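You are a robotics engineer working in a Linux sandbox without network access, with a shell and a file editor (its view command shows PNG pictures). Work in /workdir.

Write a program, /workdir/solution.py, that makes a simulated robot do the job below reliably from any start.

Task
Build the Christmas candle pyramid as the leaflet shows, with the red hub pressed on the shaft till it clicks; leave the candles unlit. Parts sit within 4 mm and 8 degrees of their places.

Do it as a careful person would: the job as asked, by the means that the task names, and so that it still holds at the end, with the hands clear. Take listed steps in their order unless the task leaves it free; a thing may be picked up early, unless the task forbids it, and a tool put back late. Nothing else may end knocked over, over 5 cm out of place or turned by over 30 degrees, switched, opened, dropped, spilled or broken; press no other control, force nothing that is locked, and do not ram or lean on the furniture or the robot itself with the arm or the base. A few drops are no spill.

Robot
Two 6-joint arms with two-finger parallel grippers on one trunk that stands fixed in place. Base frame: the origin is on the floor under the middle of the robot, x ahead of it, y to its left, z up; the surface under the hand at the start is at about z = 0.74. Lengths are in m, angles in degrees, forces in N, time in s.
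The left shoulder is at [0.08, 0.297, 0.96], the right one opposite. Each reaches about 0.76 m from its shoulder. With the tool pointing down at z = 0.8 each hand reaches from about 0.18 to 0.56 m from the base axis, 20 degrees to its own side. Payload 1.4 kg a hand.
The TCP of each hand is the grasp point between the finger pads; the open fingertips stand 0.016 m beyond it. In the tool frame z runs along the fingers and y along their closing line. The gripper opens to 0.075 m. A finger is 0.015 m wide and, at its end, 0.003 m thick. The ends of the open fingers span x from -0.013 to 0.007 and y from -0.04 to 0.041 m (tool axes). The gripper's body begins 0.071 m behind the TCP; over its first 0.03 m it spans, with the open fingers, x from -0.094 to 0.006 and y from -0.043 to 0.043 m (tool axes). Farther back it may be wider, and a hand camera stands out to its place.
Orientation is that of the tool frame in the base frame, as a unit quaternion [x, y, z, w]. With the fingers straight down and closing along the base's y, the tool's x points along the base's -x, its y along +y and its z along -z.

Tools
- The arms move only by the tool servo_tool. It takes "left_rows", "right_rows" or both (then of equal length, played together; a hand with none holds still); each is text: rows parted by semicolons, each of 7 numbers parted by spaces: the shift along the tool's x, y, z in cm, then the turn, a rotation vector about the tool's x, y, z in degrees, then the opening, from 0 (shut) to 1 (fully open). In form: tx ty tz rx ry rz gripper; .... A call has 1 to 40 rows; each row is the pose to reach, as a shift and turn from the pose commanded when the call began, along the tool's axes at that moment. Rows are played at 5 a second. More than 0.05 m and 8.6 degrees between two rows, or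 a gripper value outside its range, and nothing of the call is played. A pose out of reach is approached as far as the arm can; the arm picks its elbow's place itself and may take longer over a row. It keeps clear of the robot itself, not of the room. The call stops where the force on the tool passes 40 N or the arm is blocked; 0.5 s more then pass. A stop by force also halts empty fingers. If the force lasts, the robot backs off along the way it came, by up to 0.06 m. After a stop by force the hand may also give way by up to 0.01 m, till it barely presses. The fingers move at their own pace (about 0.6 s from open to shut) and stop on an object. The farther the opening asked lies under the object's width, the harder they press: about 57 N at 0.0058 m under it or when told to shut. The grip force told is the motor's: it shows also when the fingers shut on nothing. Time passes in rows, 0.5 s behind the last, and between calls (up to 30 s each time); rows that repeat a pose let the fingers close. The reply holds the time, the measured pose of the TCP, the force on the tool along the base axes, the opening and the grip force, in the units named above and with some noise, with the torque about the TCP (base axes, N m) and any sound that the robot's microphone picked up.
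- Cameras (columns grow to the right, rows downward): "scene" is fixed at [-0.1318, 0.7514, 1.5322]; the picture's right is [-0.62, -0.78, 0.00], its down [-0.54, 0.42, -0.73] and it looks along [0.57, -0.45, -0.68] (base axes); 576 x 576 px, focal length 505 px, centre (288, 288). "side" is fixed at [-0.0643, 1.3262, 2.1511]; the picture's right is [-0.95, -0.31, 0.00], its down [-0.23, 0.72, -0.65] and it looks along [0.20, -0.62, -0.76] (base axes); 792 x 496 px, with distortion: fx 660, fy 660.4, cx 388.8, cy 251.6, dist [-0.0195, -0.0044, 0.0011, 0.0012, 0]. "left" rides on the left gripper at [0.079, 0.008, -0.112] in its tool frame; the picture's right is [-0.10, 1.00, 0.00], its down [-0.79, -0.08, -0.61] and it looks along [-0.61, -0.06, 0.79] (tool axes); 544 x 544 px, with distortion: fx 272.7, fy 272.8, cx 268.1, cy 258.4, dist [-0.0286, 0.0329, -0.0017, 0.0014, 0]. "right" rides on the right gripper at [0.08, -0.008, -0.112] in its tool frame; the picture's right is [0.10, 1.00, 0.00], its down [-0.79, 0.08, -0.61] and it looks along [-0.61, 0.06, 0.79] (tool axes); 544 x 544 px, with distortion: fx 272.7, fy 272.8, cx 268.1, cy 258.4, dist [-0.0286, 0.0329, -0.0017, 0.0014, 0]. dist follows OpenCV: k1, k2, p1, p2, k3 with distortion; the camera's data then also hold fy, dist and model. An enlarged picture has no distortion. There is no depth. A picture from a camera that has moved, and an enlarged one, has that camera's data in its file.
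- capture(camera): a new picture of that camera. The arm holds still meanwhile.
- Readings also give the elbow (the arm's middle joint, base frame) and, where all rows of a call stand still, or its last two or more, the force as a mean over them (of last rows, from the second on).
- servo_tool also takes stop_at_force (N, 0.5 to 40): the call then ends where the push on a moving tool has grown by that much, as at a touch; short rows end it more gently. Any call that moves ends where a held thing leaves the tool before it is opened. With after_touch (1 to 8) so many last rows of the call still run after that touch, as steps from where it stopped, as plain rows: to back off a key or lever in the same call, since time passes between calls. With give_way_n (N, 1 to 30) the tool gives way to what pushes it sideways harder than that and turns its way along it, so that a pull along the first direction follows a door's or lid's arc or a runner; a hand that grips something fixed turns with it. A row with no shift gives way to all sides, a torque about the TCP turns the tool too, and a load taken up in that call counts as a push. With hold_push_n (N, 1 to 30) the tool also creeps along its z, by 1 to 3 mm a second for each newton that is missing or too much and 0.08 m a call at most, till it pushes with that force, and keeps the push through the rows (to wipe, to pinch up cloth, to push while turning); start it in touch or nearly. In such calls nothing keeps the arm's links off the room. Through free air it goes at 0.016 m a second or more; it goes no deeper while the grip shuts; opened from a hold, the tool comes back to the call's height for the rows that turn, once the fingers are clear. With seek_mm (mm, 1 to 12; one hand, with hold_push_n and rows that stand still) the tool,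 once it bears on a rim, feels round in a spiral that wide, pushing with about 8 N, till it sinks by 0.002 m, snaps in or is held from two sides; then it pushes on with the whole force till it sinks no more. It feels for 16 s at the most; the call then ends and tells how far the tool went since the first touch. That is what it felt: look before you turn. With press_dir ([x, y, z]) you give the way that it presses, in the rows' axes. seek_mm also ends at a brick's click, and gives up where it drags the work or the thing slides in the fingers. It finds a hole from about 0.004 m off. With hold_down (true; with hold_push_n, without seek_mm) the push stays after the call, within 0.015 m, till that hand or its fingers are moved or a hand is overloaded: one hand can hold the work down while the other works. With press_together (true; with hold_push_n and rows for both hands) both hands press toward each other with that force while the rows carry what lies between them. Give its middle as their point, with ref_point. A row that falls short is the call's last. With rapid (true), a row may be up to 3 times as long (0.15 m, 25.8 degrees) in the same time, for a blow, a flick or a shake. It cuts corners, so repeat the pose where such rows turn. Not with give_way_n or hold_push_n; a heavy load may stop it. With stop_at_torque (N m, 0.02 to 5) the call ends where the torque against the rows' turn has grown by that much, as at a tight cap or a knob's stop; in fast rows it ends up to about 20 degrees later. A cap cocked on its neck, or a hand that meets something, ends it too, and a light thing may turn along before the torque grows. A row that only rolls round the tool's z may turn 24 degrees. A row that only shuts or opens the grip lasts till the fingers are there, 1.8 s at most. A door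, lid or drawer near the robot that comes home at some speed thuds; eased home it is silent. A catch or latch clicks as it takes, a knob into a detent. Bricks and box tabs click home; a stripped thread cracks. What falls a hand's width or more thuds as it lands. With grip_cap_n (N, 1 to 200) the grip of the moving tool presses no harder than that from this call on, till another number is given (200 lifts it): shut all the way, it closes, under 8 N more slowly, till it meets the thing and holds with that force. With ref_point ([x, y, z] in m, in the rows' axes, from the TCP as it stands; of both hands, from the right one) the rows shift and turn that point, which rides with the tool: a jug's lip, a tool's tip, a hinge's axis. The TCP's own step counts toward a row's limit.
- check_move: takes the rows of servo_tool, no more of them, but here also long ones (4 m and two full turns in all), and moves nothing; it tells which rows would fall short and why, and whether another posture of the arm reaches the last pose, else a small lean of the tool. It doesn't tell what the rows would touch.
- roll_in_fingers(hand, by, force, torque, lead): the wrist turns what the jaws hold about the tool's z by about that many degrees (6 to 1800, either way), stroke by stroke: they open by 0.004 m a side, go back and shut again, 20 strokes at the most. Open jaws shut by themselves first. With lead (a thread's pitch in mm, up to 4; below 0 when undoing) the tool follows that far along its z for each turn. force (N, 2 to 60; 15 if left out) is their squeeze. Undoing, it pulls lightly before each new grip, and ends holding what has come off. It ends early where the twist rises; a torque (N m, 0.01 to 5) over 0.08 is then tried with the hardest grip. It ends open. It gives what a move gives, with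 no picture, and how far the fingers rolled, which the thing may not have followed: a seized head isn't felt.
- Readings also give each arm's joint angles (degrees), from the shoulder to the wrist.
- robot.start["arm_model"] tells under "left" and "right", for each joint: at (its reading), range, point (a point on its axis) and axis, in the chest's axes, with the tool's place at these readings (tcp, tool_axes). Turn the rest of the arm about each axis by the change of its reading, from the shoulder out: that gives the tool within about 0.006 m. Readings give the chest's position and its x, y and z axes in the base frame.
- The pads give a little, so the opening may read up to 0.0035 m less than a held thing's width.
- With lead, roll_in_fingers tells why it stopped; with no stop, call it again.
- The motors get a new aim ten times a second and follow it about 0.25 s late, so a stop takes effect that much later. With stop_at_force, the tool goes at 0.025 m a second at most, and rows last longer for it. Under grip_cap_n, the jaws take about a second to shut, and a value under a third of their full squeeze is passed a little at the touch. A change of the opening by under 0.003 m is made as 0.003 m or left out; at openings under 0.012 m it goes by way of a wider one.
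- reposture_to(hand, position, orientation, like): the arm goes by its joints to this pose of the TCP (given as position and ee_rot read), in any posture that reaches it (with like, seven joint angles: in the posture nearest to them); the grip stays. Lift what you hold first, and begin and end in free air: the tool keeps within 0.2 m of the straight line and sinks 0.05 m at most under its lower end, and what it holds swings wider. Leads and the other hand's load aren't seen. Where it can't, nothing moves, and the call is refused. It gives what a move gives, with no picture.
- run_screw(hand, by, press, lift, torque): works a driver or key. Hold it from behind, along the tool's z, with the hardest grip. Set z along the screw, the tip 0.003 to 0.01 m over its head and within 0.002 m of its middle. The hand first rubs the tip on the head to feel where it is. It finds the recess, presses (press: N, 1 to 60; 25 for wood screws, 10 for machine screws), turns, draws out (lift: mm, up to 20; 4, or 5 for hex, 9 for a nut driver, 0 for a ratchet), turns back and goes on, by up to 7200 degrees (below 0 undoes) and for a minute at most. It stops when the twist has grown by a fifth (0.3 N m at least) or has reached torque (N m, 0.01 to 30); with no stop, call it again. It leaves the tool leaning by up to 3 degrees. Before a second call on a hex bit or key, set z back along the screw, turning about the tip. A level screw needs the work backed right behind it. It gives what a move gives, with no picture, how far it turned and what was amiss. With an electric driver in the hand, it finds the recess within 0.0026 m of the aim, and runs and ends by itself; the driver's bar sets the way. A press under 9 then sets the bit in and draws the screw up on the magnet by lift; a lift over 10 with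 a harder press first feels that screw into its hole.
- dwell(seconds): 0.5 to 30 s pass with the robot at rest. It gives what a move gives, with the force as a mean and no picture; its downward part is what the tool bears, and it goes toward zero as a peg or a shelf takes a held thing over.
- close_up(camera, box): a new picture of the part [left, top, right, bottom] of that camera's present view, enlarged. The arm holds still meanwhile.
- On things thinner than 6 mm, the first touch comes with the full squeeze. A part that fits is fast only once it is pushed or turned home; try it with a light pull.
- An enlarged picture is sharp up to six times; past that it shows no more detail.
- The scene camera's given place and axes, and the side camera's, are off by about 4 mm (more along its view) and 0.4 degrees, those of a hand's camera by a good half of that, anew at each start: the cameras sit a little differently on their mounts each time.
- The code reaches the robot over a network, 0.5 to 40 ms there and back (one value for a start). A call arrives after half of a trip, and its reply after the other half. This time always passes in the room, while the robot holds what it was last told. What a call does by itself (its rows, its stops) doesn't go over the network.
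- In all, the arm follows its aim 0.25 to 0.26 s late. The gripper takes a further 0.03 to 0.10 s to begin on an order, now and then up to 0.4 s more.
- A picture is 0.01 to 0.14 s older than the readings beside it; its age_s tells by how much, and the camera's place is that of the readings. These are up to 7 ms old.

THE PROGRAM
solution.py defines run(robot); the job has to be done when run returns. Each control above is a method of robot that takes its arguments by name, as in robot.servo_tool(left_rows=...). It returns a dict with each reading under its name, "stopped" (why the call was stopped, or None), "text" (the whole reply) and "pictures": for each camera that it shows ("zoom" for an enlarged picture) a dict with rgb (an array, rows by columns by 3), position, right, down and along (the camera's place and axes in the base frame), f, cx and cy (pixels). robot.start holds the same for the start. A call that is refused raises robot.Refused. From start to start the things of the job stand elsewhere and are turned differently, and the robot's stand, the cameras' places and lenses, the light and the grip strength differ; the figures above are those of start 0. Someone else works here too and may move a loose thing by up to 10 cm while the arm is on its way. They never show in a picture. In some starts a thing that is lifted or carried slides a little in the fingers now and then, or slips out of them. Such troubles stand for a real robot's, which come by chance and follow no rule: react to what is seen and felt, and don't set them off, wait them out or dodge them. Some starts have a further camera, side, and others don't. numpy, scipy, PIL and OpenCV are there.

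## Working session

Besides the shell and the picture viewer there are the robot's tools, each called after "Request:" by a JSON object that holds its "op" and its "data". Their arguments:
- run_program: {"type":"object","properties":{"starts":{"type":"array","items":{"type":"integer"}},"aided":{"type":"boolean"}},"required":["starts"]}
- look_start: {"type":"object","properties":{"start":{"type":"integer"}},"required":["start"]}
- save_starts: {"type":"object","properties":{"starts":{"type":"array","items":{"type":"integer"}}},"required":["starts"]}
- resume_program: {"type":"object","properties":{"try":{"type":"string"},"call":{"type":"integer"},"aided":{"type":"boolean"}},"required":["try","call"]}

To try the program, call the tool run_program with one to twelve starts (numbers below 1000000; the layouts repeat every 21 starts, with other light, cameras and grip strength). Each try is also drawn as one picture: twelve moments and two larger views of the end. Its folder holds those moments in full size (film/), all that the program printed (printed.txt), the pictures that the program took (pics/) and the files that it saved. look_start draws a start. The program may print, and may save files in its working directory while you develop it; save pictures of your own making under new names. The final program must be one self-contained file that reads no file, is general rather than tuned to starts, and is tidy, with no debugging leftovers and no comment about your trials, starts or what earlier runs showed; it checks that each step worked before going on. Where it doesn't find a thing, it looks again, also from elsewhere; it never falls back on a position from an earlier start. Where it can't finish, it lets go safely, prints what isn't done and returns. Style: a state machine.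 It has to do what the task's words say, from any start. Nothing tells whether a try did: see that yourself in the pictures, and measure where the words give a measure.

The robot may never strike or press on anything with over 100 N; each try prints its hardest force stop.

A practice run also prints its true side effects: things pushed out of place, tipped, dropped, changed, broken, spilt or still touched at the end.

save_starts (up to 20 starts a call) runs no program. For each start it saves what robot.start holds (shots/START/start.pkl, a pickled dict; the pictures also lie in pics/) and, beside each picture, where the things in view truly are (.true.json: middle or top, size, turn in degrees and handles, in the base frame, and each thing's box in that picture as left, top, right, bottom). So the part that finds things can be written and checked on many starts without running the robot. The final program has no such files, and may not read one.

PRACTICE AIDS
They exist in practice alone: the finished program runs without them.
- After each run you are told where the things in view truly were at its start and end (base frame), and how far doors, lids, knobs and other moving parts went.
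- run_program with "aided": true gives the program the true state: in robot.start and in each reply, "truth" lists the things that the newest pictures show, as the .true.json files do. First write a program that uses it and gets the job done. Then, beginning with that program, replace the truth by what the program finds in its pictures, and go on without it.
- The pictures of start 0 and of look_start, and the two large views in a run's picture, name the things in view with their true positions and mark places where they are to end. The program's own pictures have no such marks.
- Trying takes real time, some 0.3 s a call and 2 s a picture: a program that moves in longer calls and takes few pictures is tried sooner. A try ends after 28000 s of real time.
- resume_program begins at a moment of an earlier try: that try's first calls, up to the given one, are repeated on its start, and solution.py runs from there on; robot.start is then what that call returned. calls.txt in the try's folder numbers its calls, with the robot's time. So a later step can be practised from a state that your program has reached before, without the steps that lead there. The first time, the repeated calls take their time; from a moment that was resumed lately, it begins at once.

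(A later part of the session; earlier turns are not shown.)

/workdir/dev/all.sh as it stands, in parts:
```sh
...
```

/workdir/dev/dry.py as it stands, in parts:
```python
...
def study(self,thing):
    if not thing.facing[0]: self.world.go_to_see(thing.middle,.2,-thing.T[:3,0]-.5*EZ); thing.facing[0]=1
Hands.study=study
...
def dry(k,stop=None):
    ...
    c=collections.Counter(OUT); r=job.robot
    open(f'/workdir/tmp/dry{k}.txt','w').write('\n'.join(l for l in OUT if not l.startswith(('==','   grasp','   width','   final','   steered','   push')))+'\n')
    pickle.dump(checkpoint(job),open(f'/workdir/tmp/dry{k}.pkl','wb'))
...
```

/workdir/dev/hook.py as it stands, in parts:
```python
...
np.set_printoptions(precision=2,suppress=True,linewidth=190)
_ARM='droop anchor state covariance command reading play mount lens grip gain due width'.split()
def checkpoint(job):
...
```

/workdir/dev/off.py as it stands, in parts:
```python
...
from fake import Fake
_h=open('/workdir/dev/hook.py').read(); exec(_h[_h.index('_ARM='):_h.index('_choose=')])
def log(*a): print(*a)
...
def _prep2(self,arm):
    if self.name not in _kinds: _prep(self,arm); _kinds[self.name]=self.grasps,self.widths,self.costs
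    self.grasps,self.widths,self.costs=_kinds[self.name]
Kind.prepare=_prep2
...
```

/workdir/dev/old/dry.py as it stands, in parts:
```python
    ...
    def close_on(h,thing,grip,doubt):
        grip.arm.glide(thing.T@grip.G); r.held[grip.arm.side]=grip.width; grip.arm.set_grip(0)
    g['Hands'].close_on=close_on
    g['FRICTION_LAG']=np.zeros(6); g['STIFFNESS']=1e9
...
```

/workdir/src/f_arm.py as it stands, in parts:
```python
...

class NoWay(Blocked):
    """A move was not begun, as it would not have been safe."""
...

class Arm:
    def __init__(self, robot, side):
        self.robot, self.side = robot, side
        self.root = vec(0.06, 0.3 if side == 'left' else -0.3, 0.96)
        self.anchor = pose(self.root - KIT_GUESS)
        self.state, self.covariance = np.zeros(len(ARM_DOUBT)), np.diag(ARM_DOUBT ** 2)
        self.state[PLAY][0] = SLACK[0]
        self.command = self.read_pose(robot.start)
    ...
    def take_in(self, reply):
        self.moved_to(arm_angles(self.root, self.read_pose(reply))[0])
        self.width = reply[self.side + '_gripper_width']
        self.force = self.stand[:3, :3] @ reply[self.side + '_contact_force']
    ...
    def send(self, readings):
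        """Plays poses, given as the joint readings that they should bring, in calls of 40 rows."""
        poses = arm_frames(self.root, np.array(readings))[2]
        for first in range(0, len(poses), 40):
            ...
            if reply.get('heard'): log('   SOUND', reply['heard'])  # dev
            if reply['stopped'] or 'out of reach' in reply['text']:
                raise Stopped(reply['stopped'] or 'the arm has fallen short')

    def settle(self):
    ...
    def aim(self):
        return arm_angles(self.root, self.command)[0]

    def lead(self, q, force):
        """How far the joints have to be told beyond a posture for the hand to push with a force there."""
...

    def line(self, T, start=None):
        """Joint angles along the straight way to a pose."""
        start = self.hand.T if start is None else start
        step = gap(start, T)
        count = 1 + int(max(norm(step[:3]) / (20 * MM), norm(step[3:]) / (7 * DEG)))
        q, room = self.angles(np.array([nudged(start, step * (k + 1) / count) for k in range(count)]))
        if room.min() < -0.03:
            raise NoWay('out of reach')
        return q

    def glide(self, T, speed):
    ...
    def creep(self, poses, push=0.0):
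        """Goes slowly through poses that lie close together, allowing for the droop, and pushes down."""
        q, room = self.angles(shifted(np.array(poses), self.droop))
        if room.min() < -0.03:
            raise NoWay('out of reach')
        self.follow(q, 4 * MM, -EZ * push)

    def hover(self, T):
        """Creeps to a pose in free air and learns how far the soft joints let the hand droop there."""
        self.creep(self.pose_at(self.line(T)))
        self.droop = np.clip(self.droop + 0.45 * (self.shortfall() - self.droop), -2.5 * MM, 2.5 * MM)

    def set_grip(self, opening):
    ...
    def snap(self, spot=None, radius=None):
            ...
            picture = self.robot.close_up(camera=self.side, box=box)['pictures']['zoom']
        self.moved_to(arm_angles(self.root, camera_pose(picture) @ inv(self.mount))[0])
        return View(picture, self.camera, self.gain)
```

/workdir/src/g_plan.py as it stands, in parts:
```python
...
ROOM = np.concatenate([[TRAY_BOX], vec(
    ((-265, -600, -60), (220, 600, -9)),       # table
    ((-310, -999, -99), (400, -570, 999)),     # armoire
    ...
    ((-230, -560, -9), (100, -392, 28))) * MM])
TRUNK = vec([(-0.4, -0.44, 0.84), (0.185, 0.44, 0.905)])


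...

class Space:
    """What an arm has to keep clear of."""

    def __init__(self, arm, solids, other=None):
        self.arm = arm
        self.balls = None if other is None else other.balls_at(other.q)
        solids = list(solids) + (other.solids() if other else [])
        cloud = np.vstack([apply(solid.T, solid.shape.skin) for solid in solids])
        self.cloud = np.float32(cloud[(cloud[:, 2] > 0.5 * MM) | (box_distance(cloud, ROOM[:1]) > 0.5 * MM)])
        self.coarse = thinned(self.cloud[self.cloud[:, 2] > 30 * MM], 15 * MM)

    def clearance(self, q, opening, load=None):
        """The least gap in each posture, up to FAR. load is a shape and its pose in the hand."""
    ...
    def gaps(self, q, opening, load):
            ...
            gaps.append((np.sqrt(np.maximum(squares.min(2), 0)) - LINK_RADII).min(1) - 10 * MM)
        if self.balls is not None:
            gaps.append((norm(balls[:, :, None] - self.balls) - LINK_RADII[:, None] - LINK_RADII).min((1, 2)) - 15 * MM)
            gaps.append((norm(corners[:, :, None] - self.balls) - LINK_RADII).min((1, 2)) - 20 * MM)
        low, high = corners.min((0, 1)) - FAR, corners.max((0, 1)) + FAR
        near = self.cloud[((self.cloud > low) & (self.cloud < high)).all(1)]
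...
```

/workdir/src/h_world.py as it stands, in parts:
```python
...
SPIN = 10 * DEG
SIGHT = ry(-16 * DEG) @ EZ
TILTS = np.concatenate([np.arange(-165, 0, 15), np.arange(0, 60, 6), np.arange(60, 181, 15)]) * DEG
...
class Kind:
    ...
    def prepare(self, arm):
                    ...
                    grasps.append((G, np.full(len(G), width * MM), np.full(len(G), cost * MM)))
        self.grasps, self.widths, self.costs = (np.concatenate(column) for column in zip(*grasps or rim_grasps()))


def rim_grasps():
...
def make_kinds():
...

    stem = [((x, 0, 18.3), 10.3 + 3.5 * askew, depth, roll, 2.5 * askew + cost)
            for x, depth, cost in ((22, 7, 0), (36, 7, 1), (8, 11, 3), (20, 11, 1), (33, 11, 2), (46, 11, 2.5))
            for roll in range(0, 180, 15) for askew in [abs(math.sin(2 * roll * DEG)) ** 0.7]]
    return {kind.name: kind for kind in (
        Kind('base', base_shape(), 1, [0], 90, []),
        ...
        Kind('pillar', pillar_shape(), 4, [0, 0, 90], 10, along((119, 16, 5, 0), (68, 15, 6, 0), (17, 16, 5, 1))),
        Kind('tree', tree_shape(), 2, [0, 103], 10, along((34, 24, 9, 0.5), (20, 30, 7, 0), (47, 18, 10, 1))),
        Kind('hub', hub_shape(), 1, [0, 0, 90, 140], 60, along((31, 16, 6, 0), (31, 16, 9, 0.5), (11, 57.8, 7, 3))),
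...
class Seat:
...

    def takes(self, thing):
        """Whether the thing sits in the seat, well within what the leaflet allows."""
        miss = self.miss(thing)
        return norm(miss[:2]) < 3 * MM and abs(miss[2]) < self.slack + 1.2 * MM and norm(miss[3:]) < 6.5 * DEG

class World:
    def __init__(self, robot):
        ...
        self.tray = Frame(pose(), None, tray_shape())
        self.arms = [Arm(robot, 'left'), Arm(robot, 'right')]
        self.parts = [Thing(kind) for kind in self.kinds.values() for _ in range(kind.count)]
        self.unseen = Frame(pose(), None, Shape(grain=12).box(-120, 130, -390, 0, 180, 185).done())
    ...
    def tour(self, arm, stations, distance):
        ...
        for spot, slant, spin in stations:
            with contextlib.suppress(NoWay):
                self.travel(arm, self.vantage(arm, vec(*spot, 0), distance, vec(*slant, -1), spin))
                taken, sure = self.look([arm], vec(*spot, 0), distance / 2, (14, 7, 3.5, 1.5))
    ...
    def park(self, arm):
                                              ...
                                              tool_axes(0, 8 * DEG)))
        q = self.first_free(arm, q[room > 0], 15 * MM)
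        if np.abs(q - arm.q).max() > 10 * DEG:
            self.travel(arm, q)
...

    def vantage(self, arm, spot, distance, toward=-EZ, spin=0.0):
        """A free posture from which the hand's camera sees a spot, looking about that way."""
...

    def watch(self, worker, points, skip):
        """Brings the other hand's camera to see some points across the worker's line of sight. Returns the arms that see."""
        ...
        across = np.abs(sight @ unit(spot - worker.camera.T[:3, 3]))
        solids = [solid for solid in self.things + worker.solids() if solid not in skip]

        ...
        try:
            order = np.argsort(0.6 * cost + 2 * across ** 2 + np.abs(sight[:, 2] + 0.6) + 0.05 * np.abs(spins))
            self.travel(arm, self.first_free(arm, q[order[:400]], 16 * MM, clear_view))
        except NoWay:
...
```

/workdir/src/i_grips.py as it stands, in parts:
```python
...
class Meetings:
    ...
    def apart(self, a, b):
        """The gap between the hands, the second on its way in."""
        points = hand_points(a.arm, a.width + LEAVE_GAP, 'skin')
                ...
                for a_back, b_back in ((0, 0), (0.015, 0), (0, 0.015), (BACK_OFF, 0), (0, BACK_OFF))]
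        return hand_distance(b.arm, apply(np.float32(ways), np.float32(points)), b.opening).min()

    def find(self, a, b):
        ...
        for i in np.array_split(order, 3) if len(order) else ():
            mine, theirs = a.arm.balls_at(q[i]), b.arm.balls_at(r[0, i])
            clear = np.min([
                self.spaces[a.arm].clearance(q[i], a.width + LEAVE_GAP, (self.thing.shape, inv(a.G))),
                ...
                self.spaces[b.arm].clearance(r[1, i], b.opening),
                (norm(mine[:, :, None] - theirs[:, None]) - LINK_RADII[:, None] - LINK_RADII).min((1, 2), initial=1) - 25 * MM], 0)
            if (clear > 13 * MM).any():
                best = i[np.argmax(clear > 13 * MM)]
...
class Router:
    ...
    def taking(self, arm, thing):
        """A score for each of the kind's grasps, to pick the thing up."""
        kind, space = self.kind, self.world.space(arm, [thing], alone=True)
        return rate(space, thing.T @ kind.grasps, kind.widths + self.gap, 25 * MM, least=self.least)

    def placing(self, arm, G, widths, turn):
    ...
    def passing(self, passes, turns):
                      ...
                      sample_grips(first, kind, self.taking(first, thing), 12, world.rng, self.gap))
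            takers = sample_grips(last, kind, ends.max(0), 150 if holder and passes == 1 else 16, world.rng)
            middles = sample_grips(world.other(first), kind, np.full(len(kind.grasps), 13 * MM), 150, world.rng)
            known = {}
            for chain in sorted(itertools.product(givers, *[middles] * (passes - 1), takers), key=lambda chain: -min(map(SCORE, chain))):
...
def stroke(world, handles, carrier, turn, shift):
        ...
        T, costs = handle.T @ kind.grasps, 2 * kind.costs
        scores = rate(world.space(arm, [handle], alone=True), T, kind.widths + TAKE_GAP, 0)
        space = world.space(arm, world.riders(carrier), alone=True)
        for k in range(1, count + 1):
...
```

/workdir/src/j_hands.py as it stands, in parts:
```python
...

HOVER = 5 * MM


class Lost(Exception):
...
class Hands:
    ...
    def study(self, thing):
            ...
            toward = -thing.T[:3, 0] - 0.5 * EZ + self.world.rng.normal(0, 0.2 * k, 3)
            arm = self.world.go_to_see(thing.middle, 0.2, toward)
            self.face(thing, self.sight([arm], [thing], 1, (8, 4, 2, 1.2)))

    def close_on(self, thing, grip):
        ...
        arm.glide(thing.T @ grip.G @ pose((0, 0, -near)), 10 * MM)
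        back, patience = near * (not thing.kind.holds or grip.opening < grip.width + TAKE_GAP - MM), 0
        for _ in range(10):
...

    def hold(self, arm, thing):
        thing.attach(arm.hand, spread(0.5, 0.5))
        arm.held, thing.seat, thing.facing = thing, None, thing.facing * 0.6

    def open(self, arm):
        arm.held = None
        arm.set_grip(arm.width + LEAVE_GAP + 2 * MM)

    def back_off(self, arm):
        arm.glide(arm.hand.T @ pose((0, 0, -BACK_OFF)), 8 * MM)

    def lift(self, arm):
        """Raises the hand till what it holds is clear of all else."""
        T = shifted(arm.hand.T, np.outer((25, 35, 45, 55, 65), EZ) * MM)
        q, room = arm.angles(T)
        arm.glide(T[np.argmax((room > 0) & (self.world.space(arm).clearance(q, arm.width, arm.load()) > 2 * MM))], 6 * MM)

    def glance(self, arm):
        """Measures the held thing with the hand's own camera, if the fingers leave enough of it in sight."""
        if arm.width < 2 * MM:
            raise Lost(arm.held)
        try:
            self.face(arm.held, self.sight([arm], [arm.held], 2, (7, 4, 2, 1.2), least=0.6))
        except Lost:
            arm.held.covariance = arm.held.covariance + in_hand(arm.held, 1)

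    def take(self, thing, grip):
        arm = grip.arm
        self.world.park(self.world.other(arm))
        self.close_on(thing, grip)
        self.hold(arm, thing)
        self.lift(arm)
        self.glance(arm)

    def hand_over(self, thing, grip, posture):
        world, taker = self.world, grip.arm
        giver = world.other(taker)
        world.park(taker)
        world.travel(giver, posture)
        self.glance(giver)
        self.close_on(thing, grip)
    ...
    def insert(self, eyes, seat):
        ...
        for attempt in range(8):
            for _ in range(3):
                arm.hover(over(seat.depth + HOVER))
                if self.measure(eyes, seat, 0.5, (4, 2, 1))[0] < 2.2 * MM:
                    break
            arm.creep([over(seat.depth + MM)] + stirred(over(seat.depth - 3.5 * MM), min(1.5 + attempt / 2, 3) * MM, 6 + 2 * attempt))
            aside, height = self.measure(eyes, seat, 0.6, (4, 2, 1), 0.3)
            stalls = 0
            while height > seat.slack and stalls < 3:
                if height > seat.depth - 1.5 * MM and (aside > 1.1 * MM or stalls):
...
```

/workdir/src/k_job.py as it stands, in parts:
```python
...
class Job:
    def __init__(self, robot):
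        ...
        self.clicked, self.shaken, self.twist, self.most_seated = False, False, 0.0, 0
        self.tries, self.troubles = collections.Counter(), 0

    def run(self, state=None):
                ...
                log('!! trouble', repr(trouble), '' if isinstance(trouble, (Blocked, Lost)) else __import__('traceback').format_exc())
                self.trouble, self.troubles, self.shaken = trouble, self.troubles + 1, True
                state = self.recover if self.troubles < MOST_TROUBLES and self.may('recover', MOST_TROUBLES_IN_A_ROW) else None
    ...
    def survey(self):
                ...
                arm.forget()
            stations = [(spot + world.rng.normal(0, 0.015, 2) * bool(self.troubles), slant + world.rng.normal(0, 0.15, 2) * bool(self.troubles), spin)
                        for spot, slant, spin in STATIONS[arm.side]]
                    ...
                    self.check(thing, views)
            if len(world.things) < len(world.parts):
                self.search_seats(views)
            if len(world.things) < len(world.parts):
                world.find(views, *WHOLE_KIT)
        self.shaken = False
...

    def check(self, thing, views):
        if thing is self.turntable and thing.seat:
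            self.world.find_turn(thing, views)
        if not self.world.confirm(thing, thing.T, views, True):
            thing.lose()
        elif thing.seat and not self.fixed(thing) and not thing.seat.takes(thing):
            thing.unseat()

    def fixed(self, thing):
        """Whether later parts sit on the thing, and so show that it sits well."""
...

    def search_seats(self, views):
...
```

```bash
cd /workdir && mkdir -p dev/old/r033 && cp src/*.py dev/old/r033/ && cd dev && cat > e1.py <<'P'
from ed import *
# --- warp
sub(F,"""class Arm:
    def __init__(self, robot, side):
        self.robot, self.side = robot, side
""","""class Arm:
    \"\"\"news is the latest of the robot's replies. The place that it gives for the camera differs from
    that of the TCP by a warp of some millimetres; the first is nearer the truth, but rows go by the second.\"\"\"

    def __init__(self, robot, side, news):
        self.robot, self.side, self.news, self.warp = robot, side, news, np.zeros(3)
""")
sub(F,"""        self.moved_to(arm_angles(self.root, self.read_pose(reply))[0])
""","""        self.news.update(reply)
        self.moved_to(arm_angles(self.root - self.warp, self.read_pose(reply))[0])
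""")
sub(F,"poses = arm_frames(self.root, np.array(readings))[2]","poses = arm_frames(self.root - self.warp, np.array(readings))[2]")
sub(F,"return arm_angles(self.root, self.command)[0]\n\n    def lead","return arm_angles(self.root - self.warp, self.command)[0]\n\n    def lead")
sub(F,"""        self.moved_to(arm_angles(self.root, camera_pose(picture) @ inv(self.mount))[0])
""","""        seen = camera_pose(picture) @ inv(self.mount)
        self.warp = (seen - self.read_pose(self.news))[:3, 3]
        self.moved_to(arm_angles(self.root, seen)[0])
""")
sub(F,"""        self.creep(self.pose_at(self.line(T)))
        self.droop = np.clip(self.droop + 0.45 * (self.shortfall() - self.droop), -2.5 * MM, 2.5 * MM)
""","""        for _ in range(3):
            self.creep(self.pose_at(self.line(T)))
            miss = self.shortfall() - self.droop
            log('      hover', miss * 1000, 'droop', self.droop * 1000, 'warp', self.warp * 1000)
            self.droop = np.clip(self.droop + 0.4 * miss, -2.5 * MM, 2.5 * MM)
            if not 1.6 * MM < norm(miss * (1, 1, 0.6)) < 6 * MM:
                break
""")
sub(F,"""            if reply['stopped'] or 'out of reach' in reply['text']:
""","""            if reply['stopped'] or 'out of reach' in reply['text']:
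                self.command = self.read_pose(reply)
""")
sub(H,"""        self.arms = [Arm(robot, 'left'), Arm(robot, 'right')]
""","""        news = {}
        self.arms = [Arm(robot, side, news) for side in ('left', 'right')]
""")
sub('dev/hook.py',"_ARM='droop ","_ARM='warp droop ")
# --- room
sub(G,"((-265, -600, -60), (220, 600, -9)),       # table","((-999, -600, -999), (220, 600, -9)),      # table")
sub(G,"""TRUNK = vec([(-0.4, -0.44, 0.84), (0.185, 0.44, 0.905)])
""","""RIMS = np.vstack([np.linspace(*ends, 150) for ends in vec(
    ((-212, -380, 0), (-212, 380, 0)), ((-212, -380, 0), (130, -380, 0)), ((-212, 380, 0), (130, 380, 0)),
    ((128, -450, 55), (128, 450, 55)), ((128, -450, 105), (128, 450, 105)), ((155, -450, 190), (155, 450, 190))) * MM])
TRUNK = vec([(-0.4, -0.44, 0.84), (0.185, 0.44, 0.905)],
            [(0, 0.23, 0.9), (0.135, 0.37, 1.03)], [(0, -0.37, 0.9), (0.135, -0.23, 1.03)])
""")
sub(G,"""        self.balls = None if other is None else other.balls_at(other.q)
""","""        self.other = other and hull(other, other.q, other.width)
""")
sub(G,"""        self.coarse = thinned(self.cloud[self.cloud[:, 2] > 30 * MM], 15 * MM)
""","""        self.coarse = thinned(self.cloud[self.cloud[:, 2] > 30 * MM], 15 * MM)
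        self.cloud = np.vstack([self.cloud, np.float32(RIMS)])
""")
sub(G,"""class Space:
""","""def hull(arm, q, opening):
    \"\"\"The corners of the hand and the balls of the arm in some postures.\"\"\"
    return apply(arm.pose_at(q), hand_points(arm, opening, 'corners')), arm.balls_at(q)


def arms_apart(a, b):
    \"\"\"The room between two hulls, beyond what the robot itself keeps.\"\"\"
    def between(points, balls):
        return norm(points[..., None, :] - balls[..., None, :, :]) - LINK_RADII

    return np.min([(between(a[1], b[1]) - LINK_RADII[:, None]).min((-1, -2)) - 15 * MM,
                   between(a[0], b[1]).min((-1, -2)) - 20 * MM, between(b[0], a[1]).min((-1, -2)) - 20 * MM], 0)


class Space:
""")
sub(G,"""        if self.balls is not None:
            gaps.append((norm(balls[:, :, None] - self.balls) - LINK_RADII[:, None] - LINK_RADII).min((1, 2)) - 15 * MM)
            gaps.append((norm(corners[:, :, None] - self.balls) - LINK_RADII).min((1, 2)) - 20 * MM)
""","""        if self.other:
            gaps.append(arms_apart((corners, balls), self.other))
""")
sub(I,"""            mine, theirs = a.arm.balls_at(q[i]), b.arm.balls_at(r[0, i])
""","")
sub(I,"""                (norm(mine[:, :, None] - theirs[:, None]) - LINK_RADII[:, None] - LINK_RADII).min((1, 2), initial=1) - 25 * MM], 0)
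""","""                *arms_apart(hull(a.arm, q[i], a.width + LEAVE_GAP), hull(b.arm, r[:, i], b.opening)) - 3 * MM], 0)
""")
sub(I,"""        return hand_distance(b.arm, apply(np.float32(ways), np.float32(points)), b.opening).min()
""","""        points = apply(np.float32(ways), np.float32(points))
        palm, stalk = np.cumsum([len(solid.shape.skin) for solid in a.arm.solids()[:2]])
        cameras = (b.arm.hand.shape.distance(points[:, palm:stalk]),
                   b.arm.stalk.shape.distance(points[:, :stalk] - np.float32(b.arm.stalk.local[:3, 3])))
        return hand_distance(b.arm, points, b.opening).min() * (min(map(np.min, cameras)) > FAR - MM)
""")
sub(I,'''"""The gap between the hands, the second on its way in."""''','''"""The gap between the hands, the second on its way in; none if a camera comes near the other hand's body."""''')
# --- askew grips
sub(H,"""    stem = [((x, 0, 18.3), 10.3 + 3.5 * askew, depth, roll, 2.5 * askew + cost)
            for x, depth, cost in ((22, 7, 0), (36, 7, 1), (8, 11, 3), (20, 11, 1), (33, 11, 2), (46, 11, 2.5))
            for roll in range(0, 180, 15) for askew in [abs(math.sin(2 * roll * DEG)) ** 0.7]]
""","""    stem = [((x, 0, STEM_HEIGHT / MM), 10.3 + 2.2 * abs(askew), depth, roll + 15 * askew, cost + 1.5 * abs(askew))
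            for x, depth, cost in ((22, 7, 0), (36, 7, 1), (8, 11, 3), (20, 11, 1), (33, 11, 2), (46, 11, 2.5))
            for roll in (0, 90) for askew in (0, 1, -1)]
""")
sub(H,"""SIGHT = ry""","""STEM_HEIGHT = 18.3 * MM
SIGHT = ry""")
sub(H,"""        self.grasps, self.widths, self.costs = (np.concatenate(column) for column in zip(*grasps or rim_grasps()))
""","""        self.grasps, self.widths, self.costs = (np.concatenate(column) for column in zip(*grasps or rim_grasps()))
        self.square = np.abs(self.grasps[:, 1, 1] * self.grasps[:, 2, 1]) * self.shape.flat < 0.01
""")
sub(I,"""        \"\"\"A score for each of the kind's grasps, to pick the thing up.\"\"\"
        kind, space = self.kind, self.world.space(arm, [thing], alone=True)
        return rate(space, thing.T @ kind.grasps, kind.widths + self.gap, 25 * MM, least=self.least)
""","""        \"\"\"A score for each of the kind's grasps, to pick the thing up. Askew ones would jam it in a slot.\"\"\"
        kind, space = self.kind, self.world.space(arm, [thing], alone=True)
        scores = rate(space, thing.T @ kind.grasps, kind.widths + self.gap, 25 * MM, least=self.least)
        return scores * (kind.square | (thing.T[2, 2] < 0.95))
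""")
sub(I,"""            takers = sample_grips(last, kind, ends.max(0), 150 if holder and passes == 1 else 16, world.rng)
            middles = sample_grips(world.other(first), kind, np.full(len(kind.grasps), 13 * MM), 150, world.rng)
""","""            takers = sample_grips(last, kind, ends.max(0) * kind.square, 150 if holder and passes == 1 else 16, world.rng)
            middles = sample_grips(world.other(first), kind, 13 * MM * kind.square, 150, world.rng)
""")
sub(I,"""        scores = rate(world.space(arm, [handle], alone=True), T, kind.widths + TAKE_GAP, 0)
        space""","""        scores = rate(world.space(arm, [handle], alone=True), T, kind.widths + TAKE_GAP, 0) * kind.square
        space""")
sub(H,"(47, 18, 10, 1))","(47, 18, 10, 2.5))")
P
python3 e1.py && grep -n "Arm(" *.py ../src/*.py | head
```

```text
e1.py:38:sub(H,"""        self.arms = [Arm(robot, 'left'), Arm(robot, 'right')]
e1.py:40:        self.arms = [Arm(robot, side, news) for side in ('left', 'right')]
../src/h_world.py:128:        self.arms = [Arm(robot, side, news) for side in ('left', 'right')]
```

```bash
cd /workdir/dev && cat > e2.py <<'P'
from ed import *
sub(F,'''class NoWay(Blocked):''','''class Short(Stopped):
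    """The robot has found a pose out of its reach."""


class NoWay(Blocked):''')
sub(F,"raise Stopped(reply['stopped'] or 'the arm has fallen short')","raise Stopped(reply['stopped']) if reply['stopped'] else Short('the arm has fallen short')")
sub(F,'''    def line(self, T, start=None):
        """Joint angles along the straight way to a pose."""
        start = self.hand.T if start is None else start
        step = gap(start, T)
        count = 1 + int(max(norm(step[:3]) / (20 * MM), norm(step[3:]) / (7 * DEG)))
        q, room = self.angles(np.array([nudged(start, step * (k + 1) / count) for k in range(count)]))
        if room.min() < -0.03:
            raise NoWay('out of reach')
        return q
''','''    def reach(self, poses):
        """Joint angles for poses that lie no nearer to the joints' limits than is safe, or than the present one."""
        q, room = self.angles(np.array(poses))
        if room.min() < min(-0.03, self.angles(self.hand.T)[1] - 0.01):
            raise NoWay('out of reach')
        return q

    def line(self, T):
        """Joint angles along the straight way to a pose."""
        step = gap(self.hand.T, T)
        count = 1 + int(max(norm(step[:3]) / (20 * MM), norm(step[3:]) / (7 * DEG)))
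        return self.reach([nudged(self.hand.T, step * (k + 1) / count) for k in range(count)])
''')
sub(F,'''        q, room = self.angles(shifted(np.array(poses), self.droop))
        if room.min() < -0.03:
            raise NoWay('out of reach')
        self.follow(q, 4 * MM, -EZ * push)
''','''        self.follow(self.reach(shifted(np.array(poses), self.droop)), 4 * MM, -EZ * push)
''')
# --- looking closely
between(H,"    def vantage(self","    def watch(self",'''    def vantage(self, arm, spot, distance, toward=-EZ, spin=0.0, wish=None):
        """A free posture from which the hand's camera sees a spot, looking about that way."""
        q, sight, spins, cost = self.outlooks(arm, spot, distance)
        order = np.argsort(cost + norm(sight - unit(toward)) + 0.2 * np.abs(spins - spin))
        return self.first_free(arm, q[order[:300]], 15 * MM, wish)

    def clear_view(self, arm, points, skip):
        """A test of whether the camera, in a posture, sees most of some points."""
        other = self.other(arm)
        solids, balls = [solid for solid in self.things + other.solids() if solid not in skip], other.balls_at(other.q)

        def test(posture):
            eye = apply(arm.pose_at(posture), arm.camera.local[:3, 3])
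            rays = eye + (points - eye) * np.linspace(0, 1, 20)[:, None, None]
            hidden = (norm(rays[..., None, :] - balls) < LINK_RADII).any((0, 2))
            for solid in solids:
                back = inv(solid.T)
                hidden |= solid.shape.hides(apply(back, eye), apply(back, points), 0.5 * MM)
            return hidden.mean() < 0.25

        return test

    def go_to_see(self, thing, toward):
        """Brings the free hand that can best look that way at a thing there, and returns its arm."""
        spot, distance = thing.middle, max(0.2, 2.6 * thing.shape.radius)

        def cost(arm):
            _, sight, _, costs = self.outlooks(arm, spot, distance)
            return (costs + norm(sight - unit(toward))).min(initial=9)

        arm = min((arm for arm in self.arms if not arm.held), key=cost)
        if not self.other(arm).held:
            self.park(self.other(arm))
        points = (spot + apply(thing.T, thing.shape.corners)) / 2
        try:
            q = self.vantage(arm, spot, distance, toward, wish=self.clear_view(arm, points, [thing]))
        except NoWay:
            q = self.vantage(arm, spot, distance, toward)
        self.travel(arm, q)
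        return arm

''')
between(H,"        solids = [solid for solid in self.things + worker.solids()","        try:\n            order = np.argsort(0.6","")
sub(H,"q[order[:400]], 16 * MM, clear_view))","q[order[:400]], 16 * MM, self.clear_view(arm, points, skip)))")
sub(H,'''    def takes(self, thing):
        """Whether the thing sits in the seat, well within what the leaflet allows."""
        miss = self.miss(thing)
        return''','''    def takes(self, thing, leeway=1.0):
        """Whether the thing sits in the seat, well within what the leaflet allows."""
        miss = self.miss(thing) / leeway
        return''')
sub(J,'''            arm = self.world.go_to_see(thing.middle, 0.2, toward)
            self.face(thing, self.sight([arm], [thing], 1, (8, 4, 2, 1.2)))
''','''            self.face(thing, self.sight([self.world.go_to_see(thing, toward)], [thing], 1, (8, 4, 2, 1.2)))

    def examine(self, thing):
        """Whether a close look, from one side or another, shows a thing about where it is believed to be."""
        inward = unit(thing.chain()[-1].middle - thing.middle + 5 * MM * EX) * (1, 1, 0)
        for k in range(4):
            with contextlib.suppress(Lost, NoWay):
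                arm = self.world.go_to_see(thing, inward + vec(0.5, 0, -0.8) + self.world.rng.normal(0, 0.3 * k, 3))
                self.face(thing, self.sight([arm], [thing], 2, (7, 4, 2, 1.2), least=0.5))
                if thing.kind.name == 'snowman':
                    self.study(thing)
                return True
        return False
''')
between(J,"        back, patience = near *","        arm.set_grip(0)\n",'''        back, landings = near * (not thing.kind.holds or grip.opening < grip.width + TAKE_GAP - MM), 0
        for patience in itertools.count():
            if patience > 10 or landings > 2:
                raise Blocked('the fingers do not get round the %s' % thing.kind.name)
            goal = grip.G @ pose((0, 0, -back))
            arm.hover(thing.T @ goal)
            self.sight([arm], [thing], 0.5, (4, 2, 1.2), least=0.3)
            miss = gap(arm.hand.T, thing.T @ goal)[:3] @ arm.hand.T[:3, :3]
            log('   grasp', 'near' if back else 'miss', miss * 1000, arm.force)
            aimed = (np.abs(miss) < vec(2.2, 1.5, 2.2) * MM * (1 + patience / 6)).all()
            landed = miss[2] > 4 * MM and not back
            if aimed and not back:
                break
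            if aimed or landed:
                back, arm.droop, landings = near - back, arm.droop * aimed, landings + landed
''')
between(J,"    def hold(self, arm, thing):","    def glance",'''    def hold(self, arm, thing):
        """The pads turn a paddle's stem square to them."""
        thing.attach(arm.hand, spread(0.5, 0.5))
        if thing.shape.flat:
            askew = wrap(math.atan2(thing.local[1, 2], thing.local[1, 1]), math.pi / 2)
            thing.local = thing.local @ turned(pose(), rx(askew), EZ * STEM_HEIGHT)
        arm.held, thing.seat, thing.facing = thing, None, thing.facing * 0.6

    def open(self, arm):
        arm.held = None
        arm.set_grip(arm.width + LEAVE_GAP + 2 * MM)

    def ways_out(self, arm):
        """Poses a little way off, the freest first."""
        T = arm.hand.T
        ways = unit(vec(*filter(any, itertools.product((-1, 0, 1), repeat=3)))) @ T[:3, :3].T
        poses = shifted(T, ways * np.linspace(0.25, 1, 4)[:, None, None] * BACK_OFF)
        q, room = arm.angles(poses)
        clear = self.world.space(arm).clearance(q, arm.width, arm.load()).reshape(room.shape)
        merit = 2 * clear.min(0) + clear[-1] + 10 * MM * ways @ (EZ if arm.held else -T[:3, 2]) + np.minimum(room[-1], 0)
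        return poses[-1, np.argsort(-merit)[:5]]

    def withdraw(self, arm, T, speed):
        """Goes to a pose or, if that is out of reach, some other way into the open."""
        try:
            arm.glide(T, speed)
        except (NoWay, Short) as trouble:
            log('   withdraw', repr(trouble))
            for T in self.ways_out(arm):
                with contextlib.suppress(NoWay, Short):
                    arm.glide(T, speed)
                    return arm.settle()
            raise

    def back_off(self, arm):
        self.withdraw(arm, arm.hand.T @ pose((0, 0, -BACK_OFF)), 8 * MM)

    def lift(self, arm):
        """Raises the hand till what it holds is clear of all else."""
        T = shifted(arm.hand.T, np.outer((25, 35, 45, 55, 65), EZ) * MM)
        q, room = arm.angles(T)
        clear = self.world.space(arm).clearance(q, arm.width, arm.load())
        self.withdraw(arm, T[np.argmax((room > 0) & (clear > 2 * MM))], 6 * MM)

''')
sub(J,'''        self.hold(arm, thing)
        self.lift(arm)
        self.glance(arm)
''','''        T = arm.hand.T
        self.hold(arm, thing)
        self.lift(arm)
        log('   lifted', arm.force)
        if arm.force[2] < -STUCK:
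            arm.glide(T, 4 * MM)
            thing.unseat()
            self.open(arm)
            raise Blocked('the %s is stuck' % thing.kind.name)
        self.glance(arm)
''')
sub(J,"HOVER = 5 * MM\n","HOVER = 5 * MM\nSTUCK = 11.5\n")
sub(J,'''            with contextlib.suppress(NoWay):
                if world.space(arm).clearance''','''            with contextlib.suppress(NoWay, Short):
                if world.space(arm).clearance''')
# --- survey
sub(K,'''        if len(world.things) < len(world.parts):
            raise NoWay('not in sight: ' + ', '.join(part.kind.name for part in world.parts if not part.known))
        return self.choose
''','''        self.surveys += 1
        return self.survey if len(world.things) < len(world.parts) and self.may('search', 1) else self.choose
''')
sub(K,"* bool(self.troubles), slant + world.rng.normal(0, 0.15, 2) * bool(self.troubles), spin)","* bool(self.surveys), slant + world.rng.normal(0, 0.15, 2) * bool(self.surveys), spin)")
sub(K,"self.tries, self.troubles = collections.Counter(), 0","self.tries, self.troubles, self.surveys = collections.Counter(), 0, 0")
between(K,"    def check(self, thing, views):","    def fixed",'''    def check(self, thing, views):
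        """What has been built is given up only after a closer look."""
        def sits():
            return not thing.seat or self.fixed(thing) or thing.seat.takes(thing, 1.3)

        if thing is self.turntable and thing.seat:
            self.world.find_turn(thing, views)
        shown = self.world.confirm(thing, thing.T, views, True)
        if not (shown and sits()) and (thing.seat or len(self.world.riders(thing)) > 1):
            shown = self.hands.examine(thing)
            log('   examined', thing.kind.name, shown, thing.seat and thing.seat.miss(thing) / vec(MM, MM, MM, DEG, DEG, DEG))
        if not shown:
            thing.lose()
        elif not sits():
            thing.unseat()

''')
sub(K,"if self.world.confirm(part, seat.T, views, False) and seat.takes(part):","if self.world.confirm(part, seat.T, views, False) and self.hands.examine(part) and seat.takes(part, 1.15):")
sub(K,'''        things = [thing for thing in world.named(step.name) if not thing.seat]
''','''        things = [thing for thing in world.named(step.name) if thing.known and not thing.seat]
        if not things or not all(part.known for part in step.seats[0].carrier.chain()):
            raise NoWay('not in sight: ' + ', '.join(part.kind.name for part in world.parts if not part.known))
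''')
sub(K,'''        if step.name == 'snowman':
            self.hands.study(self.snowman)
''','''        if step.name == 'snowman' and self.snowman.known:
            self.hands.study(self.snowman)
''')
sub(K,"self.trouble, self.troubles, self.shaken = trouble, self.troubles + 1, True","self.trouble, self.troubles, self.shaken = trouble, self.troubles + 1, self.shaken or not isinstance(trouble, NoWay)")
sub(K,"not self.tries['turn'] and not world.loads():","not self.tries['turn'] and not world.loads() and base.known:")
sub('dev/dry.py',"go_to_see(thing.middle,.2,-thing.T[:3,0]-.5*EZ)","go_to_see(thing,-thing.T[:3,0]-.5*EZ)")
sub('dev/dry.py',"'   push')","'   push','      hover','   lifted')")
P
python3 e2.py && cd .. && dev/mk.sh && time dev/all.sh
```

```text
    state=state()
    state=state()
    state=state()
    state=state()
    state=state()
    state=state()
    state=state()
    state=state()
    state=state()
    state=state()
    state=state()
    state=state()
    state=state()
    state=state()
    state=state()
    state=state()
    state=state()
    state=state()
    state=state()
  File "/workdir/dev/dry.py", line 49, in dry
  File "/workdir/dev/dry.py", line 49, in dry
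  File "/workdir/dev/dry.py", line 49, in dry
  File "/workdir/dev/dry.py", line 49, in dry
  File "/workdir/dev/dry.py", line 49, in dry
  File "/workdir/dev/dry.py", line 49, in dry
  File "/workdir/dev/dry.py", line 49, in dry
  File "/workdir/dev/dry.py", line 49, in dry
  File "/workdir/dev/dry.py", line 49, in dry
  File "/workdir/dev/dry.py", line 49, in dry
  File "/workdir/dev/dry.py", line 49, in dry
  File "/workdir/dev/dry.py", line 49, in dry
  File "/workdir/dev/dry.py", line 49, in dry
  File "/workdir/dev/dry.py", line 49, in dry
  File "/workdir/dev/dry.py", line 49, in dry
  File "/workdir/dev/dry.py", line 49, in dry
  File "/workdir/dev/dry.py", line 49, in dry
  File "/workdir/dev/dry.py", line 49, in dry
  File "/workdir/dev/dry.py", line 49, in dry
  File "i_grips.py", line 133, in taking
  File "i_grips.py", line 133, in taking
  File "i_grips.py", line 133, in taking
  File "i_grips.py", line 133, in taking
  File "i_grips.py", line 133, in taking
  File "i_grips.py", line 133, in taking
  File "i_grips.py", line 133, in taking
  File "i_grips.py", line 133, in taking
  File "i_grips.py", line 133, in taking
  File "i_grips.py", line 133, in taking
  File "i_grips.py", line 133, in taking
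  File "i_grips.py", line 133, in taking
  File "i_grips.py", line 133, in taking
  File "i_grips.py", line 133, in taking
  File "i_grips.py", line 133, in taking
  File "i_grips.py", line 133, in taking
  File "i_grips.py", line 133, in taking
  File "i_grips.py", line 163, in direct
  File "i_grips.py", line 163, in direct
  File "i_grips.py", line 163, in direct
  File "i_grips.py", line 163, in direct
  File "i_grips.py", line 163, in direct
  File "i_grips.py", line 163, in direct
  File "i_grips.py", line 163, in direct
  File "i_grips.py", line 163, in direct
  File "i_grips.py", line 163, in direct
  File "i_grips.py", line 163, in direct
  File "i_grips.py", line 163, in direct
  File "i_grips.py", line 163, in direct
  File "i_grips.py", line 163, in direct
  File "i_grips.py", line 163, in direct
  File "i_grips.py", line 163, in direct
  File "i_grips.py", line 163, in direct
  File "i_grips.py", line 163, in direct
  File "i_grips.py", line 200, in best
  File "i_grips.py", line 200, in best
  File "i_grips.py", line 200, in best
  File "i_grips.py", line 200, in best
  File "i_grips.py", line 200, in best
  File "i_grips.py", line 200, in best
  File "i_grips.py", line 200, in best
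  File "i_grips.py", line 200, in best
  File "i_grips.py", line 200, in best
  File "i_grips.py", line 200, in best
  File "i_grips.py", line 200, in best
  File "i_grips.py", line 200, in best
  File "i_grips.py", line 200, in best
  File "i_grips.py", line 200, in best
  File "i_grips.py", line 200, in best
  File "i_grips.py", line 200, in best
  File "i_grips.py", line 200, in best
  File "i_grips.py", line 218, in stroke
  File "i_grips.py", line 218, in stroke
  File "k_job.py", line 171, in plan
  File "k_job.py", line 171, in plan
  File "k_job.py", line 171, in plan
  File "k_job.py", line 171, in plan
  File "k_job.py", line 171, in plan
  File "k_job.py", line 171, in plan
  File "k_job.py", line 171, in plan
  File "k_job.py", line 171, in plan
  File "k_job.py", line 171, in plan
  File "k_job.py", line 171, in plan
  File "k_job.py", line 171, in plan
  File "k_job.py", line 171, in plan
  File "k_job.py", line 171, in plan
  File "k_job.py", line 171, in plan
  File "k_job.py", line 171, in plan
  File "k_job.py", line 171, in plan
  File "k_job.py", line 171, in plan
  File "k_job.py", line 189, in steer
  File "k_job.py", line 189, in steer
0 kit 502 212 seated 20 over 1 steer 7 calls 480 pics 634 102s None 
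AttributeError: 'Kind' object has no attribute 'square'
AttributeError: 'Kind' object has no attribute 'square'
AttributeError: 'Kind' object has no attribute 'square'
AttributeError: 'Kind' object has no attribute 'square'
AttributeError: 'Kind' object has no attribute 'square'
AttributeError: 'Kind' object has no attribute 'square'
AttributeError: 'Kind' object has no attribute 'square'
AttributeError: 'Kind' object has no attribute 'square'
AttributeError: 'Kind' object has no attribute 'square'
AttributeError: 'Kind' object has no attribute 'square'
AttributeError: 'Kind' object has no attribute 'square'
AttributeError: 'Kind' object has no attribute 'square'
AttributeError: 'Kind' object has no attribute 'square'
AttributeError: 'Kind' object has no attribute 'square'
AttributeError: 'Kind' object has no attribute 'square'
AttributeError: 'Kind' object has no attribute 'square'
AttributeError: 'Kind' object has no attribute 'square'
AttributeError: 'Kind' object has no attribute 'square'
AttributeError: 'Kind' object has no attribute 'square'
Traceback (most recent call last):
Traceback (most recent call last):
Traceback (most recent call last):
Traceback (most recent call last):
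Traceback (most recent call last):
Traceback (most recent call last):
Traceback (most recent call last):
Traceback (most recent call last):
Traceback (most recent call last):
Traceback (most recent call last):
Traceback (most recent call last):
Traceback (most recent call last):
Traceback (most recent call last):
Traceback (most recent call last):
Traceback (most recent call last):
Traceback (most recent call last):
Traceback (most recent call last):
Traceback (most recent call last):
Traceback (most recent call last):
1 kit 460 11 seated 20 over 1 steer 7 calls 482 pics 630 79s None 
2 kit 516 59 seated 0 over 0 steer 0 calls 0 pics 0 0s turntable !! AttributeError("'Kind' object has no attribute 'square'") taking < direct < best < plan < dry
3 kit 586 214 seated 0 over 0 steer 0 calls 0 pics 0 0s turntable !! AttributeError("'Kind' object has no attribute 'square'") taking < direct < best < plan < dry
4 kit 566 61 seated 0 over 0 steer 0 calls 0 pics 0 0s turntable !! AttributeError("'Kind' object has no attribute 'square'") taking < direct < best < plan < dry
5 kit 508 48 seated 0 over 0 steer 0 calls 0 pics 0 0s turntable !! AttributeError("'Kind' object has no attribute 'square'") taking < direct < best < plan < dry
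6 kit 583 161 seated 0 over 0 steer 0 calls 0 pics 0 0s turntable !! AttributeError("'Kind' object has no attribute 'square'") taking < direct < best < plan < dry
7 kit 522 155 seated 0 over 0 steer 1 calls 0 pics 0 0s turntable !! AttributeError("'Kind' object has no attribute 'square'") stroke < steer < dry
8 kit 556 6 seated 0 over 0 steer 0 calls 0 pics 0 0s turntable !! AttributeError("'Kind' object has no attribute 'square'") taking < direct < best < plan < dry
9 kit 526 58 seated 0 over 0 steer 0 calls 0 pics 0 0s turntable !! AttributeError("'Kind' object has no attribute 'square'") taking < direct < best < plan < dry
10 kit 506 71 seated 0 over 0 steer 0 calls 0 pics 0 0s turntable !! AttributeError("'Kind' object has no attribute 'square'") taking < direct < best < plan < dry
11 kit 512 159 seated 0 over 0 steer 0 calls 0 pics 0 0s turntable !! AttributeError("'Kind' object has no attribute 'square'") taking < direct < best < plan < dry
12 kit 513 166 seated 0 over 0 steer 0 calls 0 pics 0 0s turntable !! AttributeError("'Kind' object has no attribute 'square'") taking < direct < best < plan < dry
13 kit 566 126 seated 0 over 0 steer 0 calls 0 pics 0 0s turntable !! AttributeError("'Kind' object has no attribute 'square'") taking < direct < best < plan < dry
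14 kit 579 158 seated 0 over 0 steer 0 calls 0 pics 0 0s turntable !! AttributeError("'Kind' object has no attribute 'square'") taking < direct < best < plan < dry
15 kit 528 115 seated 0 over 0 steer 0 calls 0 pics 0 0s turntable !! AttributeError("'Kind' object has no attribute 'square'") taking < direct < best < plan < dry
16 kit 571 5 seated 0 over 0 steer 0 calls 0 pics 0 0s turntable !! AttributeError("'Kind' object has no attribute 'square'") taking < direct < best < plan < dry
17 kit 468 67 seated 0 over 0 steer 0 calls 0 pics 0 0s turntable !! AttributeError("'Kind' object has no attribute 'square'") taking < direct < best < plan < dry
18 kit 558 52 seated 0 over 0 steer 0 calls 0 pics 0 0s turntable !! AttributeError("'Kind' object has no attribute 'square'") taking < direct < best < plan < dry
19 kit 587 55 seated 0 over 0 steer 1 calls 0 pics 0 0s turntable !! AttributeError("'Kind' object has no attribute 'square'") stroke < steer < dry
20 kit 571 155 seated 0 over 0 steer 0 calls 0 pics 0 0s turntable !! AttributeError("'Kind' object has no attribute 'square'") taking < direct < best < plan < dry
real	1m46.265s
user	3m5.274s
sys	0m2.427s
```

```bash
cd /workdir && sed -i 's/_kinds\[self.name\]=self.grasps,self.widths,self.costs/_kinds[self.name]=self.grasps,self.widths,self.costs,self.square/; s/    self.grasps,self.widths,self.costs=_kinds\[self.name\]/    self.grasps,self.widths,self.costs,self.square=_kinds[self.name]/' dev/off.py && grep -n "square" dev/off.py && time timeout 575 dev/all.sh 2>&1 | grep -E "^[0-9]+ kit"
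```

```text
11:    if self.name not in _kinds: _prep(self,arm); _kinds[self.name]=self.grasps,self.widths,self.costs,self.square
12:    self.grasps,self.widths,self.costs,self.square=_kinds[self.name]
real	9m35.014s
user	0m0.006s
sys	0m0.002s
```

```bash
cd /workdir && sort -n tmp/o1 tmp/o2 | cut -c1-200; pgrep -af dry.py
```

```text
0 kit 502 212 seated 20 over 1 steer 7 calls 480 pics 634 107s None 
1 kit 460 11 seated 20 over 1 steer 7 calls 482 pics 630 84s None 
2 kit 516 59 seated 20 over 0 steer 7 calls 466 pics 620 66s None 
3 kit 586 214 seated 2 over 0 steer 1 calls 53 pics 66 8s tree !! NoWay('no free place for the hand') first_free < park < put < put < dry
4 kit 566 61 seated 20 over 1 steer 9 calls 496 pics 648 81s None 
5 kit 508 48 seated 20 over 2 steer 8 calls 488 pics 640 78s None 
6 kit 583 161 seated 19 over 4 steer 3 calls 454 pics 603 64s paddle !! NoWay('no grip brings the paddle to its place') plan < dry
7 kit 522 155 seated 20 over 0 steer 8 calls 482 pics 630 59s None 
8 kit 556 6 seated 19 over 2 steer 6 calls 458 pics 605 72s paddle !! NoWay('no grip brings the paddle to its place') plan < dry
9 kit 526 58 seated 20 over 3 steer 5 calls 479 pics 636 70s None 
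10 kit 506 71 seated 20 over 3 steer 4 calls 475 pics 634 65s None 
11 kit 512 159 seated 20 over 2 steer 7 calls 484 pics 638 64s None 
12 kit 513 166 seated 20 over 2 steer 4 calls 465 pics 622 60s None 
13 kit 566 126 seated 20 over 2 steer 14 calls 540 pics 682 80s None 
15 kit 528 115 seated 20 over 3 steer 17 calls 566 pics 710 114s None 
```

```bash
cd /workdir/dev && export OMP_NUM_THREADS=1 OPENBLAS_NUM_THREADS=1 && (python3 dry.py 14 16 18 > ../tmp/o3 2>&1 &) ; cat > t1.py <<'P'
from dry import *
job=at_end(3); w=job.world
for arm in w.arms:
    print(arm.side, bool(arm.held), (inv(arm.stand)@arm.hand.T)[:3,3], arm.q/DEG)
arm=[a for a in w.arms if not a.held][0]; o=w.other(arm)
side=np.sign(arm.root[1])
q,room=arm.angles(arm.stand @ pose([(0.24, side * y, z) for z in (1.02, 1.06) for y in (0.38, 0.33, 0.28, 0.24, 0.2)],tool_axes(0, 8 * DEG)))
print(room, w.space(arm).clearance(q,arm.width)*1000, w.space(arm,alone=True).clearance(q,arm.width)*1000)
c,b=hull(arm,q,arm.width)
print(box_distance(apply(inv(arm.stand),c),TRUNK).min(1)*1000, arms_apart((c,b),hull(o,o.q,o.width))*1000, box_distance(c,ROOM).min(1)*1000)
P
python3 t1.py; cat ../tmp/dry3.txt | tail
```

```text
left True [ 0.39 -0.05  0.81] [-60.16  60.13 -27.94 -27.69  29.05 -81.23]
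right False [ 0.24 -0.24  1.02] [ 16.67 -14.94  17.49 -10.17  -2.28 -16.51]
[ 0.15  0.14  0.14  0.14  0.15 -0.01 -0.01 -0.01 -0.01 -0.01] [-90.52 -37.51  12.49  13.52 -24.13 -90.34 -37.33  12.67  17.   -13.44] [-90.52 -37.51  12.49  17.    17.   -90.34 -37.33  12.67  17.    17.  ]
[ 81.95  81.94  81.94  81.94  82.63 102.16 102.16 102.16 102.16 102.16] [124.92  82.7   47.32  13.52 -24.13 143.79 105.21  56.89  19.63 -13.44] [-80.94 -37.51  12.49  52.49  92.49 -80.67 -37.33  12.67  52.67  92.67]
   moved [-0.  0.  0.] [ -0.   0. -45.]
   route snowman 11.3 [('left', 30, array([ 0., -1., 45.]))] turn 0 0.5s
   route snowman 11.3 [] turn 0 0.0s
   put left lean 30 [-35.01   3.04  21.83] 11.3
   eyes 2 [array([ 0.04,  0.07, -1.  ]), array([ 0.84,  0.46, -0.28])] 0.27301504260305853
   at [  0.57   0.04 -14.83] [ 0.01 -0.11  0.04] short [-0. -0. -0.] [0.1 0.3 0.3]
   route tree 10.3 [('left', 30, array([-1.,  2., 36.]))] turn 0 1.6s
   route tree 10.7 [] turn 0 0.0s
   put left lean 30 [19.96 28.6  21.82] 10.7
!! NoWay('no free place for the hand') first_free < park < put < put < dry
```

```bash
cd /workdir/dev && export OMP_NUM_THREADS=1 OPENBLAS_NUM_THREADS=1 && python3 - <<'P'
from ed import *
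sub(H,"""        q = self.first_free(arm, q[room > 0], 15 * MM)
        if np.abs""","""        q = q[room > 0]
        q = q[np.minimum(self.space(arm).clearance(q, arm.width, arm.load()), 15 * MM).argmax()]
        if np.abs""")
P
cat why.py; cat > t1.py <<'P'
from dry import *
import matplotlib
P
python3 t1.py 2>&1 | tail -1; ls
```

```text
from dry import *
def why(w,a,q,opening,skip):
    out={}
    for t in [w.tray]+[t for t in w.things if t not in skip]:
        d=hand_distance(a,apply(inv(a.pose_at(q)),apply(t.T,t.shape.skin)),opening).min()
        if d<.005: out[getattr(getattr(t,'kind',0),'name','tray')]=round(float(d)*1000,1)
    T,balls=a.pose_at(q),a.balls_at(q); c=apply(T,hand_points(a,opening,'corners'))
    for i in range(len(ROOM)):
        for n,d in (('room',box_distance(c,ROOM[i:i+1]).min()),('roomball',(box_distance(balls,ROOM[i:i+1])-LINK_RADII).min())):
            if d<.005: out[n+str(i)]=round(float(d)*1000,1)
    d=box_distance(apply(inv(a.stand),c),TRUNK).min()-.005
    if d<.005: out['trunk']=round(float(d)*1000,1)
    d=(box_distance(apply(inv(a.stand),balls[5:]),TRUNK)-LINK_RADII[5:]).min()
    if d<.005: out['trunkball']=round(float(d)*1000,1)
    return out
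if __name__=='__main__':
  for L in map(int,sys.argv[1:]):
    job=at_end(L); w=job.world; R=job.router(); k=R.kind
    for t in R.things:
        if any(R.taking(a,t).any() for a in w.arms): continue
        print('L',L,k.name,t.T[:3,3]*1000,'x',t.T[:3,0],'z',t.T[:3,2])
        for a in w.arms:
            T=t.T@k.grasps; q,room=a.angles(np.array([T,T@pose((0,0,-BACK_OFF)),shifted(T,EZ*.025)])); room=room.min(0); ok=np.flatnonzero(room>.04)
            sp=w.space(a,[t],alone=True); c=np.array([[sp.clearance(q[s,i],k.widths[i]+TAKE_GAP)[0] for s in range(3)] for i in ok]).reshape(-1,3)
            print(' ',a.side,len(ok))
            for j in np.argsort(-c.min(1))[:4]:
                i=ok[j]; print('    ',c[j]*1000,'z',T[i,:3,2],'x',T[i,:3,0],'w %.0f'%(k.widths[i]*1000),apply(k.grasps[i],(-.003,0,.008))*1000,why(w,a,q[c[j].argmin(),i],k.widths[i]+TAKE_GAP,[t]))
ModuleNotFoundError: No module named 'matplotlib'
all.sh
base.py
calls.py
cq.py
cq2.py
d.sh
dims.py
dry.py
e1.py
e2.py
ed.py
expG.py
expH.py
fake.py
fr.py
fr2.py
gapsr.py
hook.py
jq.py
lifts.py
lk.py
lm.py
logs.py
mk.sh
mm.py
mont.py
o1.py
off.py
old
ortho.py
proj.py
q.py
q2.py
rec.py
replay.py
sv.py
t1.py
t2.py
truths.py
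why.py
world.py
x_settle.py
zoom.py
```

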